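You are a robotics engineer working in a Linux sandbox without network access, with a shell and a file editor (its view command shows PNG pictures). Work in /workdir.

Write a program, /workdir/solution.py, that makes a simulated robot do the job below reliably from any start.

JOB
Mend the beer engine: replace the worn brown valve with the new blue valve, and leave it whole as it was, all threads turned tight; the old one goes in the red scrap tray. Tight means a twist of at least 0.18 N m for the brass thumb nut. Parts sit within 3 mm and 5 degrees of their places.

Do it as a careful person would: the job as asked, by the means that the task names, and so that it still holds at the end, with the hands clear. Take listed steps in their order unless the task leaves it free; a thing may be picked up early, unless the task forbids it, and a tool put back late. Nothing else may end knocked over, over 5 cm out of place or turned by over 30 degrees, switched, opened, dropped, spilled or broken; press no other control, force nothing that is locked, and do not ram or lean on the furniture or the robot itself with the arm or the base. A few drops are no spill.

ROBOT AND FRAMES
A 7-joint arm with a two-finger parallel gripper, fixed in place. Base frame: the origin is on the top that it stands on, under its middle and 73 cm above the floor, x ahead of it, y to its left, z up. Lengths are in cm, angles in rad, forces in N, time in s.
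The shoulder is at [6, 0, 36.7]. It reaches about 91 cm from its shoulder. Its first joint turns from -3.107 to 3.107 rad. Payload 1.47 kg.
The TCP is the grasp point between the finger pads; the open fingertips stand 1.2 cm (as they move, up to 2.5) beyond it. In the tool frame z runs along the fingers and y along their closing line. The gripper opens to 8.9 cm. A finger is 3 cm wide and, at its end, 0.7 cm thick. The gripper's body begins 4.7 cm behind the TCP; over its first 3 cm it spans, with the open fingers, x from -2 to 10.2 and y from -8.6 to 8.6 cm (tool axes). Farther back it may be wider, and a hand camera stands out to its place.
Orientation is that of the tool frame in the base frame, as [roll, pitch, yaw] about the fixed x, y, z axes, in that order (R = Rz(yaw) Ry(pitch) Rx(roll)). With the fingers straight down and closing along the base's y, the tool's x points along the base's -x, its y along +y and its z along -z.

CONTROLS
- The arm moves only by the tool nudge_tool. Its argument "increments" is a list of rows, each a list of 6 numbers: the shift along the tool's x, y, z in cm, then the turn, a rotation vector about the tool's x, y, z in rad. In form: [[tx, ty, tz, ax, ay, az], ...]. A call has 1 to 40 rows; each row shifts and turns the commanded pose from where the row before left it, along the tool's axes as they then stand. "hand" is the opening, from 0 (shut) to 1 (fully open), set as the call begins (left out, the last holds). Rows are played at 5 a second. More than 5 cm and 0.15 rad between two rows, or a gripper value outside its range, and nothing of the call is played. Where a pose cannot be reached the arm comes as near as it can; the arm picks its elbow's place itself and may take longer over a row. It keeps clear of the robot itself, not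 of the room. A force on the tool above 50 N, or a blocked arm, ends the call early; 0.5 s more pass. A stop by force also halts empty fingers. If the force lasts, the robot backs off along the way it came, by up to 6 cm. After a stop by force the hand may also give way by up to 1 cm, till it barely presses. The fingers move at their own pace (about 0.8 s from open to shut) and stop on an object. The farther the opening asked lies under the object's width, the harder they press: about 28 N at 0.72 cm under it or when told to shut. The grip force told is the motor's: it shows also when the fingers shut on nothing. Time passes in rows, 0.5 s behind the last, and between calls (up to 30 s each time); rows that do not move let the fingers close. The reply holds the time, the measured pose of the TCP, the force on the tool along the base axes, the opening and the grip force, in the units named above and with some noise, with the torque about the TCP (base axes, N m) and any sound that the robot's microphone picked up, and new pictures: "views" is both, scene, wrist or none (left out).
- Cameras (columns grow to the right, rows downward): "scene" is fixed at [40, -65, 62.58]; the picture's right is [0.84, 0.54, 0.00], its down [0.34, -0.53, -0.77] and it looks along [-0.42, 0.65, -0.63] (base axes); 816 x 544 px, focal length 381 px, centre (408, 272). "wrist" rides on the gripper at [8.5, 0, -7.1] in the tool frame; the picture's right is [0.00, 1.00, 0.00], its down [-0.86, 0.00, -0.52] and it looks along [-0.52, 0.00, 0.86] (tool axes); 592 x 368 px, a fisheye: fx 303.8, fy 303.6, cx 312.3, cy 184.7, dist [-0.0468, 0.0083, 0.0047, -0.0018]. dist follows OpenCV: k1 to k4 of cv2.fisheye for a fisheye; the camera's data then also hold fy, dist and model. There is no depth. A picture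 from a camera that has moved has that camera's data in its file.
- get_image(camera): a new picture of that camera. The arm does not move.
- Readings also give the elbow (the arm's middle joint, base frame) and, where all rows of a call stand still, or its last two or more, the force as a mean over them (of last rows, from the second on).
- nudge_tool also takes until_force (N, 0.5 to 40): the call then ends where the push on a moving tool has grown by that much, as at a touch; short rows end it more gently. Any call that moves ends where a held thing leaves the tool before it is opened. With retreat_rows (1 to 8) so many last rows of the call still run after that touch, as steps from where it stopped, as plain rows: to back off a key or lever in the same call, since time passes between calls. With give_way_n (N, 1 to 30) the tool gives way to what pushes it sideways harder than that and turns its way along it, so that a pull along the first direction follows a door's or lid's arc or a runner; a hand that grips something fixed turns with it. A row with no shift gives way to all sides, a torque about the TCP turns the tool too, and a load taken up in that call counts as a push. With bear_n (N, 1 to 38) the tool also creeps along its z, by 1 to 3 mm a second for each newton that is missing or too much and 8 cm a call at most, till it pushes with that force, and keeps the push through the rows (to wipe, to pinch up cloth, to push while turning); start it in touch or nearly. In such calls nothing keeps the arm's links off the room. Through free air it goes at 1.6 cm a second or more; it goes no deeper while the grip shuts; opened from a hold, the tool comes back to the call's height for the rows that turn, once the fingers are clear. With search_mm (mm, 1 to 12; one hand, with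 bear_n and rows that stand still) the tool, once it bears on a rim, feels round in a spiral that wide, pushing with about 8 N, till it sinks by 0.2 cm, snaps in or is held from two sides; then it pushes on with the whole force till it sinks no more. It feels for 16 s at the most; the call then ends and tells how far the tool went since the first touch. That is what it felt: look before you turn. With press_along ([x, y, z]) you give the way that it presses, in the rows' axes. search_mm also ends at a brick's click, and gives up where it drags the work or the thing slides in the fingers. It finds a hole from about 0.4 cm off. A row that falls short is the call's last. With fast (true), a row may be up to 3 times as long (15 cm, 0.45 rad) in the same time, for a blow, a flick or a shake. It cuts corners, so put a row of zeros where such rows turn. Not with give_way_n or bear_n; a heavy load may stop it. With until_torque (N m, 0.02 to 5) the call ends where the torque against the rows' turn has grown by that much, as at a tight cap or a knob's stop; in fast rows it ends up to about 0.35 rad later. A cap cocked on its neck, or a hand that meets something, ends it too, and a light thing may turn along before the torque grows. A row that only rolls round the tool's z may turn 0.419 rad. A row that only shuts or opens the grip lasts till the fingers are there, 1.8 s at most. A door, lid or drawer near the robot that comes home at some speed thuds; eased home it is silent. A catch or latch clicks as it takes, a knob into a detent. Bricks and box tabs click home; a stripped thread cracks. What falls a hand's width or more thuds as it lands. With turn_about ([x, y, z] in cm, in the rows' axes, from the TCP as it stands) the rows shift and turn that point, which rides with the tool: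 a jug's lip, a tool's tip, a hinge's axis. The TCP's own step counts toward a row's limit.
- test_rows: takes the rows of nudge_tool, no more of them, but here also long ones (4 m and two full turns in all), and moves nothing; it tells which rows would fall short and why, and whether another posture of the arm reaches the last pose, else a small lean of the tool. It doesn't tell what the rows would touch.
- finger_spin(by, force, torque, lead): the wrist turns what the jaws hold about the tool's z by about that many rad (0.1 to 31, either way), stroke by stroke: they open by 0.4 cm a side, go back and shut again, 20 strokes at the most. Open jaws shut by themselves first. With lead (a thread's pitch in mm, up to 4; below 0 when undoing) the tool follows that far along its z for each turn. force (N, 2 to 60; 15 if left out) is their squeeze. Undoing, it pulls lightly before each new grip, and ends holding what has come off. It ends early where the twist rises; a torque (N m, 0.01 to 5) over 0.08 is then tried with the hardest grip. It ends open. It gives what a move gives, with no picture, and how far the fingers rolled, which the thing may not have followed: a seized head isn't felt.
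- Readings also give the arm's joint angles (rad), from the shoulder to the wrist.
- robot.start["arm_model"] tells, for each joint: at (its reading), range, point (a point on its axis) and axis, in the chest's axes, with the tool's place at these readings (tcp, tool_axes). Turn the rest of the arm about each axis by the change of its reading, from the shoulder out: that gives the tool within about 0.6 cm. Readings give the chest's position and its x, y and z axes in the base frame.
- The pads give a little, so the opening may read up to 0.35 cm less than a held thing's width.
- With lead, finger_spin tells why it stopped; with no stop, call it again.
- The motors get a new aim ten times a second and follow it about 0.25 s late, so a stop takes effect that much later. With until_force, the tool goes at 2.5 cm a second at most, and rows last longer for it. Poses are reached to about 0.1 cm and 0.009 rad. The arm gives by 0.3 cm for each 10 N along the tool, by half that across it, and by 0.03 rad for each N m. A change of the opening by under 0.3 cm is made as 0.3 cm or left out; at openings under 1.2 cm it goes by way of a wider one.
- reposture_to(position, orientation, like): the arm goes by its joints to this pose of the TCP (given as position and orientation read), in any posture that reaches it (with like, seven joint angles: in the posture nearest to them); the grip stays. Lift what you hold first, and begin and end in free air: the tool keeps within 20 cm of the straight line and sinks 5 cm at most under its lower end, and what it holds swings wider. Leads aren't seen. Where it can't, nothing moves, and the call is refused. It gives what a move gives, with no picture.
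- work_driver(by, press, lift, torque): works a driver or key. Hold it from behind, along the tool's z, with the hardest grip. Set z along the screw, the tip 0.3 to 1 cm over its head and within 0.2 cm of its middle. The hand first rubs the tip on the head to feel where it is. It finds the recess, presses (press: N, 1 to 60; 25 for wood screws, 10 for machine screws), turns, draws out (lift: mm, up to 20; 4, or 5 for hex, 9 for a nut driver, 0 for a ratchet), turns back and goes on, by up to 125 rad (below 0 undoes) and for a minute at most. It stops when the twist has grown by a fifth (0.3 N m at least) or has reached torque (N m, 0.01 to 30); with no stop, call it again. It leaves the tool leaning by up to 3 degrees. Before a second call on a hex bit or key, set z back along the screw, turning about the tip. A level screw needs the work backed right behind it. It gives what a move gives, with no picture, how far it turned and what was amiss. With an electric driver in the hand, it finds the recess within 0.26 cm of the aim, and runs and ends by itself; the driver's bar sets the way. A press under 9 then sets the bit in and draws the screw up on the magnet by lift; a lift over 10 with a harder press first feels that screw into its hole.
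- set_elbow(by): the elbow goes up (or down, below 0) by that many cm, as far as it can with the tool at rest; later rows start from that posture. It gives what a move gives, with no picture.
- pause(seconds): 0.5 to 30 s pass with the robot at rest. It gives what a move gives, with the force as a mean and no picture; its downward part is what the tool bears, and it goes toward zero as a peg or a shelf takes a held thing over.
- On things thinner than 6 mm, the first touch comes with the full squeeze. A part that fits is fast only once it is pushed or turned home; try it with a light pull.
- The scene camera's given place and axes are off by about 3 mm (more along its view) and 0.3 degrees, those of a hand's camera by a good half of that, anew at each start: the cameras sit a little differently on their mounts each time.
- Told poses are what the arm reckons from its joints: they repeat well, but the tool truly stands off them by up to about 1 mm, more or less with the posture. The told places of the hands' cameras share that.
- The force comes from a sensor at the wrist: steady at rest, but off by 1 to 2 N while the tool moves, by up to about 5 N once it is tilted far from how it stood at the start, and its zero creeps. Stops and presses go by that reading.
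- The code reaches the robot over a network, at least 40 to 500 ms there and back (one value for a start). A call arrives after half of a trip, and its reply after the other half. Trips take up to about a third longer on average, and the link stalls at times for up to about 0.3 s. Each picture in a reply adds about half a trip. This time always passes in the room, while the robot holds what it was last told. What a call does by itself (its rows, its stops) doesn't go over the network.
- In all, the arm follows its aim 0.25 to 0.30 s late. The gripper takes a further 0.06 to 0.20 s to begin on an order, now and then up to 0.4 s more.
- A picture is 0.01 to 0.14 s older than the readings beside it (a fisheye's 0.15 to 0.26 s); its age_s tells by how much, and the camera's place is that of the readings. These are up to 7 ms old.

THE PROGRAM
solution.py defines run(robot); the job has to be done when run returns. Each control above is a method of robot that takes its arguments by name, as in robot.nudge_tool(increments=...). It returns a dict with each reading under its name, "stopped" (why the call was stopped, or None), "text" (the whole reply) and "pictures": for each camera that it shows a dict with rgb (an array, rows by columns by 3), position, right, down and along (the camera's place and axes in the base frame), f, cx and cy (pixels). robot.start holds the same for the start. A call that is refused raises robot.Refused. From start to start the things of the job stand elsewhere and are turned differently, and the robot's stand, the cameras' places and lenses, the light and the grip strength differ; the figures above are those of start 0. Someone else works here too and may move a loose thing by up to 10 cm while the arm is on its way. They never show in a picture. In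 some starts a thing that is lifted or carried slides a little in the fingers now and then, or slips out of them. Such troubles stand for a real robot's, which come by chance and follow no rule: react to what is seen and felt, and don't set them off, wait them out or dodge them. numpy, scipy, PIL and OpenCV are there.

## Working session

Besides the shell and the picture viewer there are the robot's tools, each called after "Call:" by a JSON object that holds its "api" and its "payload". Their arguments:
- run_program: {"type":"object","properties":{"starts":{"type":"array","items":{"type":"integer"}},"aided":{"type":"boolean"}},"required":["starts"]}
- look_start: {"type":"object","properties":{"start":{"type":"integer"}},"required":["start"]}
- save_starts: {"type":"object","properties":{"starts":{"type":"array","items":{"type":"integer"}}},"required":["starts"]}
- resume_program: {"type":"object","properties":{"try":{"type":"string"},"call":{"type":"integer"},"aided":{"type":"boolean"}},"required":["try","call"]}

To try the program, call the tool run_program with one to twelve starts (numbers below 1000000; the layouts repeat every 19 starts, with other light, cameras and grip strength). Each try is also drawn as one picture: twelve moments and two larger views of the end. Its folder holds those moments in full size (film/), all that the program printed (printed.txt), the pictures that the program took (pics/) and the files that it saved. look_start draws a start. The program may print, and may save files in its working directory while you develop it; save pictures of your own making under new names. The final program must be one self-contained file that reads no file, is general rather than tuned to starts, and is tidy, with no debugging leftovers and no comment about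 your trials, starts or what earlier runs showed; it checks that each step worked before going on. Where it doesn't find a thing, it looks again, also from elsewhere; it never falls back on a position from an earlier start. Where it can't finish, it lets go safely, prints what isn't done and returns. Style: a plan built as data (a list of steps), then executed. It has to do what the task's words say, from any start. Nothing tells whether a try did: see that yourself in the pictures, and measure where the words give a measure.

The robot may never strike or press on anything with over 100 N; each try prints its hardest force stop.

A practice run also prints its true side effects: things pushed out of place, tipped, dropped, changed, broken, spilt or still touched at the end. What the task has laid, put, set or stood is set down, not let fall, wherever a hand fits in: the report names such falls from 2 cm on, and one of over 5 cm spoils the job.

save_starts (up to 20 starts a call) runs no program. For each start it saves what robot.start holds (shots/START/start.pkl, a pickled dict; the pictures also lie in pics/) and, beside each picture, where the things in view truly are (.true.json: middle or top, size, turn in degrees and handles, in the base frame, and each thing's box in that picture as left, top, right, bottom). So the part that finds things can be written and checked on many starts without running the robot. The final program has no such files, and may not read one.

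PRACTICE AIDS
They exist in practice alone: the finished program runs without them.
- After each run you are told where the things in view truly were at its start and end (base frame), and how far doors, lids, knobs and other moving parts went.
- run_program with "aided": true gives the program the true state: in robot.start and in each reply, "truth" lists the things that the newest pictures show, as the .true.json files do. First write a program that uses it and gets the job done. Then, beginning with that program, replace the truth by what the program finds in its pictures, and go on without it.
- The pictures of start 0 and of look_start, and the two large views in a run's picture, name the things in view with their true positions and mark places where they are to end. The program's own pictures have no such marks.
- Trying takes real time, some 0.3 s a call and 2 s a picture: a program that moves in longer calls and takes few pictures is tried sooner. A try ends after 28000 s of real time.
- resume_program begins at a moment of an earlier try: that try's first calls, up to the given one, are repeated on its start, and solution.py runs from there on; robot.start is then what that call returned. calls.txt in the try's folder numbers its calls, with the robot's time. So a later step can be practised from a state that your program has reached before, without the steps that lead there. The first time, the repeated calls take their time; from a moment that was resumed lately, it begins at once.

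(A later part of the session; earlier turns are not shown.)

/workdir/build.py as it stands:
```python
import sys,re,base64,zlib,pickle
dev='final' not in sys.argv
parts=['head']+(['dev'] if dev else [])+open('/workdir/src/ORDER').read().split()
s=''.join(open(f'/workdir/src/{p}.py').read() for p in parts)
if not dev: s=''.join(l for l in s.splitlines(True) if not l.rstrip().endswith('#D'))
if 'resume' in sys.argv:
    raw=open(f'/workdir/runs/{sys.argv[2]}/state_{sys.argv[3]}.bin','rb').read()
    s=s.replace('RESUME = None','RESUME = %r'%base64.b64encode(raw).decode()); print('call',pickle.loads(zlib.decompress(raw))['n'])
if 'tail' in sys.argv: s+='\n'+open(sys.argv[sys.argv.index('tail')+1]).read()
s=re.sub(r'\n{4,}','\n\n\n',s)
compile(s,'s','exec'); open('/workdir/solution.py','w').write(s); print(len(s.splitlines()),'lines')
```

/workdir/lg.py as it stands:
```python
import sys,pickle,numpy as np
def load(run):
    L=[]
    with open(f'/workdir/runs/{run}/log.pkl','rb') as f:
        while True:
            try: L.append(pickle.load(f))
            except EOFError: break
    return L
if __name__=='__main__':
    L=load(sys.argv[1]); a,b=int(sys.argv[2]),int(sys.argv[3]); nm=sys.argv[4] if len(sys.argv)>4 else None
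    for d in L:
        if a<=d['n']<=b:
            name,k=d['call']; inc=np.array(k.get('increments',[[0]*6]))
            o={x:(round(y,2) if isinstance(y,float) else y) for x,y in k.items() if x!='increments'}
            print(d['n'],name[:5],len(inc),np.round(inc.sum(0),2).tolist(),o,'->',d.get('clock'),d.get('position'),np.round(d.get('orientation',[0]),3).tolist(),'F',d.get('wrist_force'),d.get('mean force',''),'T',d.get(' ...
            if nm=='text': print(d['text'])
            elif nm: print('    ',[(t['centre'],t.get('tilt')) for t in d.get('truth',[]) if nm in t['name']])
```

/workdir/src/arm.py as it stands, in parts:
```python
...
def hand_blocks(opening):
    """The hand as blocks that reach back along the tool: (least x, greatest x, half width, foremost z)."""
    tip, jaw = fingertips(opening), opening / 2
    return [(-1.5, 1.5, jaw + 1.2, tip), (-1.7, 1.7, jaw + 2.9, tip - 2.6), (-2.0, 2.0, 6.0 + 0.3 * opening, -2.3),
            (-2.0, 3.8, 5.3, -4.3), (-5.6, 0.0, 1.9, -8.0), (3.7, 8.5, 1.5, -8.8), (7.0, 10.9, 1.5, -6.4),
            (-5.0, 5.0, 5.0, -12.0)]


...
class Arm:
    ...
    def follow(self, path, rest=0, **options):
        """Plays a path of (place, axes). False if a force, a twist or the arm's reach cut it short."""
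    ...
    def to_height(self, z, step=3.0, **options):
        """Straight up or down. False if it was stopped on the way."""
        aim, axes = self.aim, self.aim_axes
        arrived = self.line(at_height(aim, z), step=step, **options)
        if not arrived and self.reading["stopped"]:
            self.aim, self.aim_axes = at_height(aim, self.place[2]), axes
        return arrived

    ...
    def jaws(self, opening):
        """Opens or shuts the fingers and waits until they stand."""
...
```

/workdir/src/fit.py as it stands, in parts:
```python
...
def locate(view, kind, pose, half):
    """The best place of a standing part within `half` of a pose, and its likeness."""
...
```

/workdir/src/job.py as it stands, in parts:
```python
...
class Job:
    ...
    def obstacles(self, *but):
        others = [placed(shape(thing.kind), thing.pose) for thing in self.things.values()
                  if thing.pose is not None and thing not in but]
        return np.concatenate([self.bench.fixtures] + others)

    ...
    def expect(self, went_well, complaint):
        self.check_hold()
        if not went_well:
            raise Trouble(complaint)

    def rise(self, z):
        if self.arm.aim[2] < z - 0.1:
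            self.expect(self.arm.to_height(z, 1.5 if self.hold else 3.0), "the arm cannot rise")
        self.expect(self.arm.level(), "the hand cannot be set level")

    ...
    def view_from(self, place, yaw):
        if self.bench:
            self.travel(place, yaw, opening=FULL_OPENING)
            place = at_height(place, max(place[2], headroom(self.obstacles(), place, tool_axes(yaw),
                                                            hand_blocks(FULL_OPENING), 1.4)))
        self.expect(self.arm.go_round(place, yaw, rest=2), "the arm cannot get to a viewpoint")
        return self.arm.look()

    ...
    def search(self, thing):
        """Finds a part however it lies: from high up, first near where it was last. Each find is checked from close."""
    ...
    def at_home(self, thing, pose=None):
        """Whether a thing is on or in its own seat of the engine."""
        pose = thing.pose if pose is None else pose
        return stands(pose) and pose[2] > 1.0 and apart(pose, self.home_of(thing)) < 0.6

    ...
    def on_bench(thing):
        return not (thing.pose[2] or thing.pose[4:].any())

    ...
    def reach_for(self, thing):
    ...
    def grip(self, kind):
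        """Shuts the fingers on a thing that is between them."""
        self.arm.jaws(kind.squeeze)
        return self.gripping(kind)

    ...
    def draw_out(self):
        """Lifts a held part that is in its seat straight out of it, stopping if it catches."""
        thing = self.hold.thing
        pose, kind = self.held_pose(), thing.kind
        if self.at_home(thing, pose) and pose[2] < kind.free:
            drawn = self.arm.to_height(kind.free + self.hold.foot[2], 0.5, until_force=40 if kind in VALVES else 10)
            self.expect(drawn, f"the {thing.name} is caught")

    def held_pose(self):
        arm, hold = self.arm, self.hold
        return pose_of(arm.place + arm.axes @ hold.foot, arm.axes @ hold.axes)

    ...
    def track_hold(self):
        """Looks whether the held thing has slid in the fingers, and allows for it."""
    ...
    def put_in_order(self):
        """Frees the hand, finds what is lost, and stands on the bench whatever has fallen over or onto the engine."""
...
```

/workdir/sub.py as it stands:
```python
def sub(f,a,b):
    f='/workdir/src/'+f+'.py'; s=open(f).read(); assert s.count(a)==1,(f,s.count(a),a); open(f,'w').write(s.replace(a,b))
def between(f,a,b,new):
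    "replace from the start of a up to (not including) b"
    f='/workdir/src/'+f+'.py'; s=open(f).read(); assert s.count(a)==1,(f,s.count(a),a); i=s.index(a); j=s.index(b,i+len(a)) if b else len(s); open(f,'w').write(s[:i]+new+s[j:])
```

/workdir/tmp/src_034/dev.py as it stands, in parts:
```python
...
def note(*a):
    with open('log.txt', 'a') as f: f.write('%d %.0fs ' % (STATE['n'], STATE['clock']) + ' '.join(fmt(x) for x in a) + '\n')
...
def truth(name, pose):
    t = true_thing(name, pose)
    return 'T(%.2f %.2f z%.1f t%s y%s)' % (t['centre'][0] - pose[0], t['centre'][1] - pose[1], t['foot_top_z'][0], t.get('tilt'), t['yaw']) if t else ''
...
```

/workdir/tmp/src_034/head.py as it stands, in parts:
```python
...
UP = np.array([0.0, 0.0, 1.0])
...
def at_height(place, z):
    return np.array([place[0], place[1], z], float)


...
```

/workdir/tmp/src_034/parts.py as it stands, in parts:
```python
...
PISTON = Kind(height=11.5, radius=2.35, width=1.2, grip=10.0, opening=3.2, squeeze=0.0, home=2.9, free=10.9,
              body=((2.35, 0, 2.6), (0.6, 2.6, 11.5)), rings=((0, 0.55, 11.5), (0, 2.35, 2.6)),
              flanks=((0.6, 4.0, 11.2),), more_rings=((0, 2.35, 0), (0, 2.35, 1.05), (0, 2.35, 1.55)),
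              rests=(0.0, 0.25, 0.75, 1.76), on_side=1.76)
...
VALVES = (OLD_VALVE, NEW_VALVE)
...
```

View /workdir/tmp/m.png

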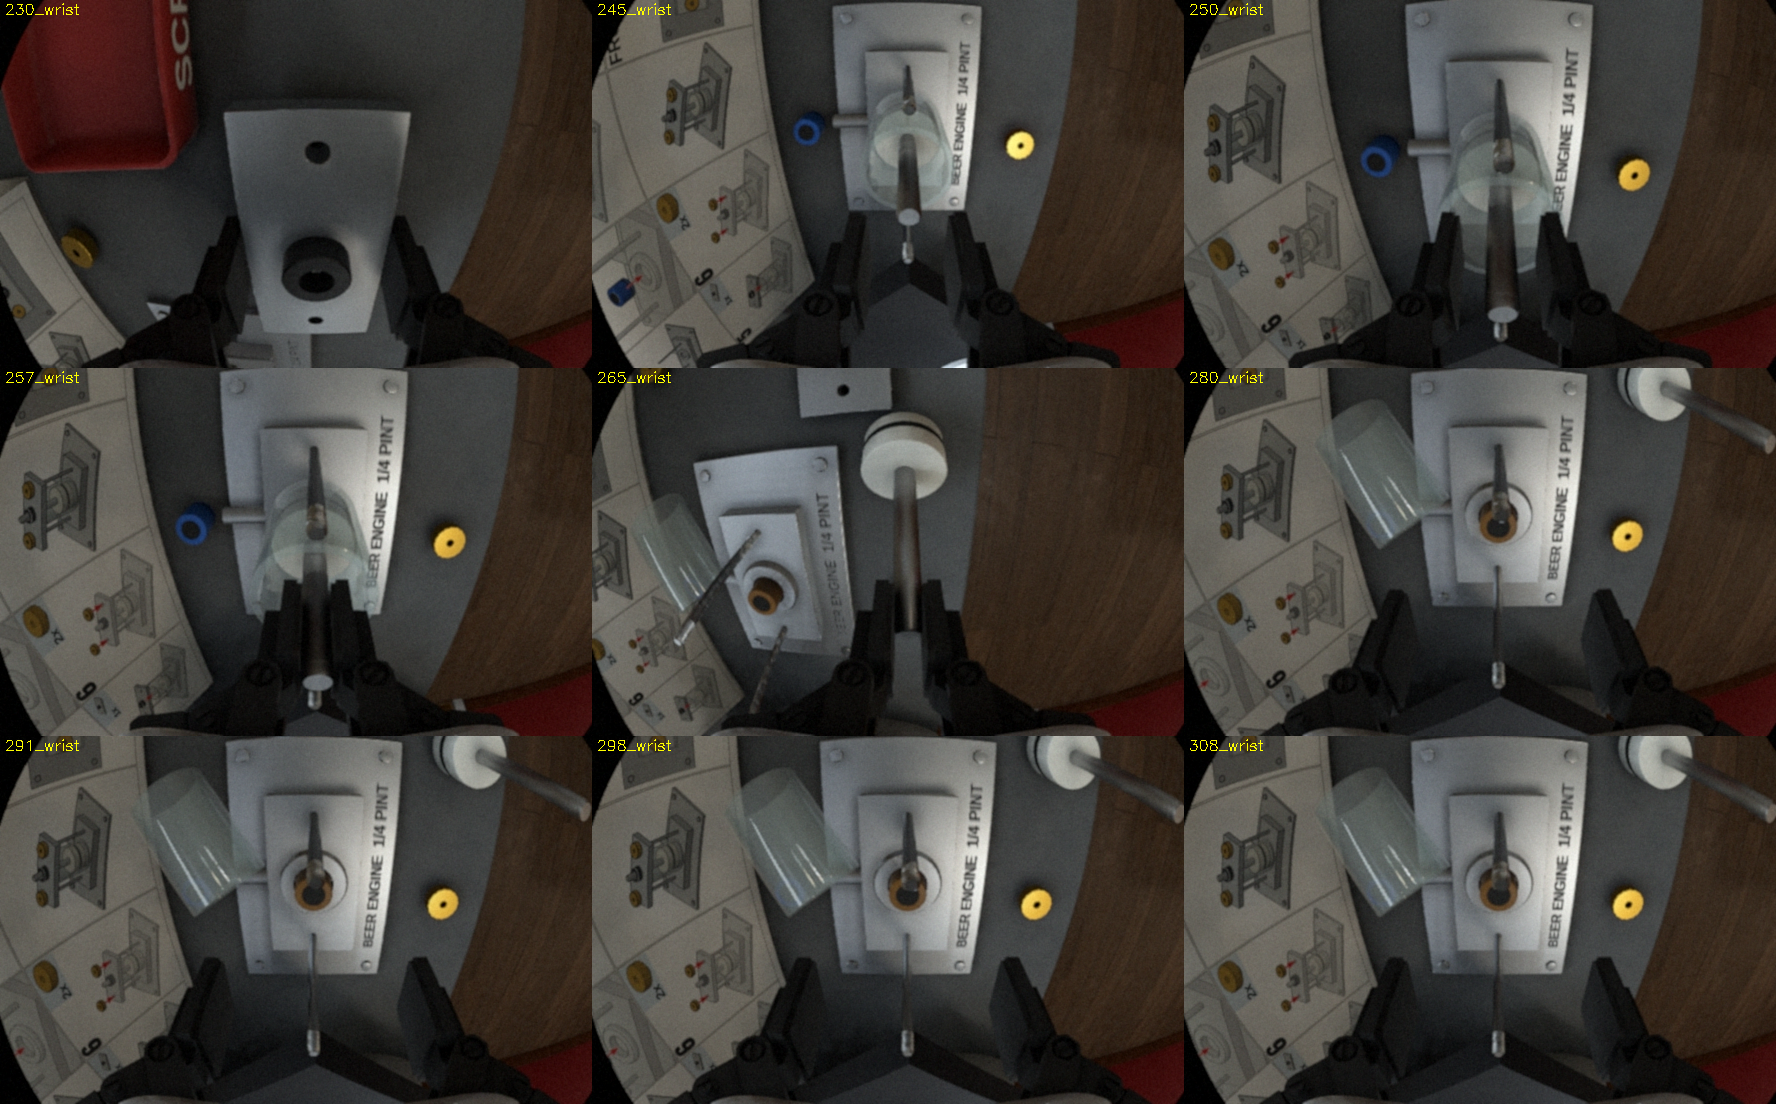

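```bash
cd /workdir && grep -h ' track ' runs/0{24,27,30,31,32,33}_start*/log.txt | python3 -c "
import sys,re
import collections
D=collections.defaultdict(list)
for l in sys.stdin:
    m=re.search(r'track (.*) slid \[(\S+) (\S+) (\S+)\] (\S+)',l)
    if m and abs(float(m[4]))>0.25: D[m[1]].append((float(m[4]),float(m[5])))
for k,v in D.items(): print(k,sorted(v))
"; grep -v 'nudge_tool$\|get_image$\|test_rows$\|reposture_to$' runs/034_start108/calls.txt | head; cat runs/034_start108/printed.txt; grep -c . runs/034_start108/calls.txt
```

```text
piston [(0.41, 0.79), (1.38, 0.71), (1.94, 0.71), (1.99, 0.28)]
old valve [(0.26, 0.74), (0.41, 0.71)]
barrel [(0.95, 0.29), (1.4, 0.29), (1.96, 0.69)]
top plate [(0.42, 0.83), (0.63, 0.86)]
The beer engine is mended.
893
```

View /workdir/runs/034_start108/film.png

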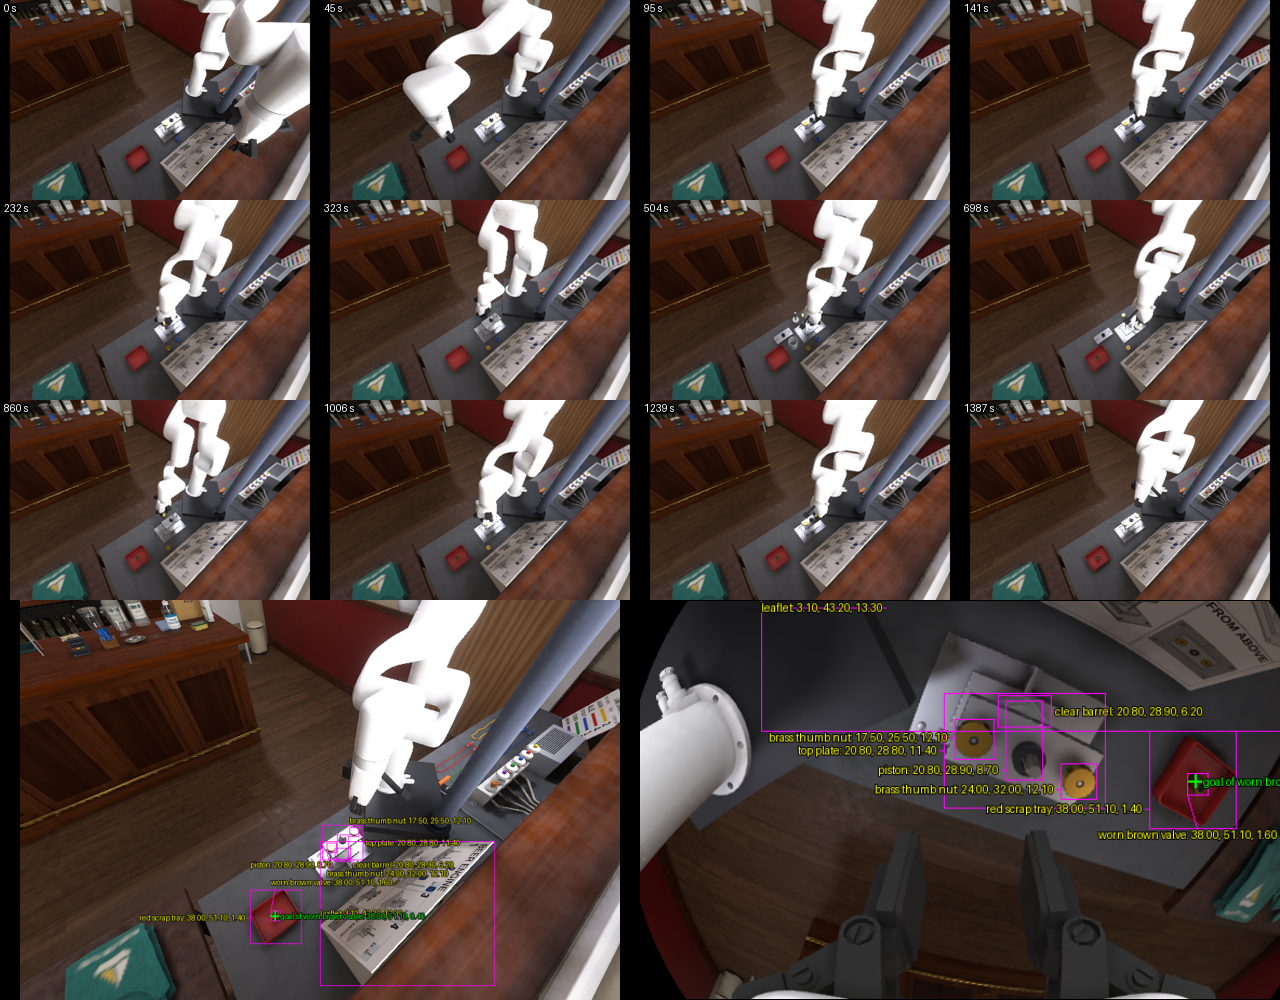

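```bash
cd /workdir && grep -E ' track (barrel|piston)' runs/0{24,27,30,31,32,33}_start*/log.txt | awk '{s=$9+0; if (s<0.45 || $8+0>0.25) print}' | cut -c1-150 | head -40; grep -h -E ' track ' runs/033_start*/log.txt | python3 -c "
import sys,re,collections,numpy as np
D=collections.defaultdict(list)
for l in sys.stdin:
    m=re.search(r'track (.*) slid \[(\S+) (\S+) (\S+)\] (\S+)',l); D[m[1]].append(float(m[5]))
for k,v in D.items(): print(k,len(v),np.percentile(v,[0,10,50]).round(2))
"
```

```text
runs/027_start17/log.txt:417 635s track piston slid [0.12 0.04 1.94] 0.71 H[0.14 0.03 11.74]t0
runs/027_start4/log.txt:245 418s track piston slid [0.04 0.04 1.38] 0.71 H[0.010 0.07 11.49]t0
runs/031_start10/log.txt:433 663s track piston slid [-0.05 0.07 1.99] 0.28 H[3.72 1.61 12.51]t29
runs/031_start2/log.txt:249 427s track barrel slid [0.04 -0.015 0.95] 0.29 H[-1.25 -0.08 8.90]t0
runs/031_start2/log.txt:251 428s track barrel slid [0.011 0.005 -0.016] 0.29 H[-1.26 -0.08 8.90]t0
runs/031_start2/log.txt:258 436s track barrel slid [0.000 -0.04 -0.03] 0.33 H[-1.27 -0.07 8.90]t0
runs/031_start2/log.txt:260 438s track barrel slid [0.006 0.000 -0.04] 0.31 H[-1.23 -0.04 8.88]t0
runs/031_start2/log.txt:267 449s track barrel slid [0.03 0.003 -0.04] 0.27 H[-1.25 -0.008 8.87]t0
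runs/031_start2/log.txt:269 451s track barrel slid [0.006 -0.018 -0.04] 0.28 H[-1.32 -0.05 8.87]t0
runs/031_start2/log.txt:276 461s track barrel slid [0.020 -0.03 -0.07] 0.30 H[-1.28 -0.06 8.88]t0
runs/031_start2/log.txt:278 463s track barrel slid [0.002 -0.005 -0.04] 0.31 H[-1.31 -0.06 8.87]t0
runs/031_start2/log.txt:285 474s track barrel slid [0.04 -0.018 -0.02] 0.31 H[-1.27 -0.12 8.83]t0
runs/031_start2/log.txt:287 475s track barrel slid [0.05 -0.017 -0.04] 0.31 H[-1.29 -0.09 8.86]t0
runs/032_start15/log.txt:597 1039s track barrel slid [-0.10 -0.014 1.96] 0.69 H[0.02 0.03 8.82]t0
runs/032_start2/log.txt:249 426s track barrel slid [0.07 0.003 1.40] 0.29 H[-0.35 -0.05 8.89]t0
runs/033_start44/log.txt:484 899s track piston slid [-0.06 0.008 0.41] 0.79 H[0.10 -0.03 10.29]t1
near nut 22 [0.7  0.8  0.87]
far nut 24 [0.72 0.79 0.88]
top plate 28 [0.7  0.76 0.86]
piston 65 [0.65 0.68 0.77]
barrel 23 [0.54 0.63 0.77]
old valve 11 [0.64 0.66 0.77]
new valve 11 [0.67 0.69 0.73]
```

```bash
cd /workdir && cat > e3.py <<'E'
from sub import sub, between
sub('job','''        arm, points = self.arm, self.obstacles()
        blocks = hand_blocks(arm.width) + [self.hold.block]

        def laid_out''','''        arm, points = self.arm, self.obstacles() + self.hold.further_slide * UP
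        blocks = hand_blocks(arm.width) + [self.hold.block]

        def laid_out''')
sub('job','''    def yaw_for(self, pose):''','''    @property
    def further_slide(self):
        """How far a tall thing may slide beyond that margin."""
        return max(min(self.kind.height / 4, 2.0) - 1.0, 0.0)

    def yaw_for(self, pose):''')
between('job','    def draw_out(self)','    def held_pose','''    def draw_out(self):
        """Lifts a held part that is in its seat straight out of it, stopping if it catches."""
        thing, kind = self.hold.thing, self.hold.thing.kind
        for _ in range(3):
            pose = self.held_pose()
            if self.at_home(thing, pose) and pose[2] < kind.free - 0.2:
                drawn = self.arm.to_height(kind.free + self.hold.foot[2], 0.5, until_force=40 if kind in VALVES else 10)
                self.expect(drawn, f"the {thing.name} is caught")
                self.arm.follow([], 1)
                self.track_hold()

''')
sub('job','''                self.rise(19.0)
                if not self.at_home(thing):
                    self.search(thing)''','''                self.rise(19.0)
                if attempt or not self.at_home(thing):
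                    self.search(thing)''')
sub('job','''        for _ in range(3):
            self.reach_for(thing)
            if self.grip(thing.kind):''','''        for attempt in range(3):
            self.reach_for(thing)
            if self.grip(thing.kind):''')
sub('job','''            self.arm.jaws(thing.kind.opening)
            if not self.at_home(thing):''','''            self.arm.jaws(thing.kind.opening)
            if attempt or not self.at_home(thing):''')
sub('job','''    def fit_valve(self, name):''','''    def build_on(self, name, fit):
        """The pose of a part that should be in its seat by now; if it has been knocked out, it is fitted again."""
        thing = self.things[name]
        if self.at_home(thing):
            view = self.view_from(at_height(self.frame, 0), self.frame[3])
            note('still', name, locate(view, thing.kind, thing.pose, 0.4), truth(name, thing.pose))  #D
            if locate(view, thing.kind, thing.pose, 0.4)[1] < GONE:
                self.search(thing)
        if not self.at_home(thing):
            self.put_in_order()
            fit(name)
        return thing.pose

    def fit_valve(self, name):''')
sub('job','barrel = self.things["barrel"].pose\n','barrel = self.build_on("barrel", self.fit_barrel)\n')
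sub('job','piston, top = self.things["piston"].pose, PISTON','piston, top = self.build_on("piston", self.fit_piston), PISTON')
sub('job','TIGHT = 0.28 ','GONE = 0.25                     # one under this means that it is not where it should be\nTIGHT = 0.28 ')
sub('job','self.on_bench(thing) else 0.25):','self.on_bench(thing) else GONE):')
sub('job','if score > 0.25 and np.linalg.norm(slid)','if score > GONE and np.linalg.norm(slid)')
E
python3 e3.py && python3 build.py && python3 - <<'E'
import sys,glob,re; sys.path.insert(0,'/workdir')
from lg import load
import collections
C=collections.Counter()
for r in glob.glob('runs/03[23]_start*'):
    L={d['n']:d for d in load(r.split('/')[1])}
    for l in open(r+'/log.txt'):
        m=re.match(r'(\d+) \d+s seat \[\S+ \S+ (\S+)',l)
        if m: C[(round(float(m[2])),bool(L[int(m[1])].get('stopped')))]+=1
print(sorted(C.items()))
E
```

```text
2014 lines
[((2, True), 21), ((3, False), 1), ((3, True), 19), ((8, True), 8), ((10, True), 20)]
```

```bash
cd /workdir && ls && wc -l src/*.py solution.py
```

```text
an1.py
an2.py
build.py
dd.py
dv.py
e1.py
e2.py
e3.py
ex1.py
ex2.py
ex3.py
ex4.py
ex5.py
ex6.py
exp
geo.py
lg.py
lib0.py
lint.py
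mont.py
pics
rep.py
rp.py
runs
shots
solution.py
src
start0
sub.py
t1.py
t10.py
t11.py
t12.py
t13.py
t14.py
t15.py
t16.py
t17.py
t18.py
t19.py
t2.py
t20.py
t21.py
t3.py
t4.py
t5.py
t6.py
t7.py
t8.py
t9.py
tmp
   224 src/arm.py
   137 src/bench.py
    56 src/dev.py
   247 src/fit.py
    73 src/head.py
  1088 src/job.py
    72 src/parts.py
   117 src/view.py
  2014 solution.py
  4028 total
```

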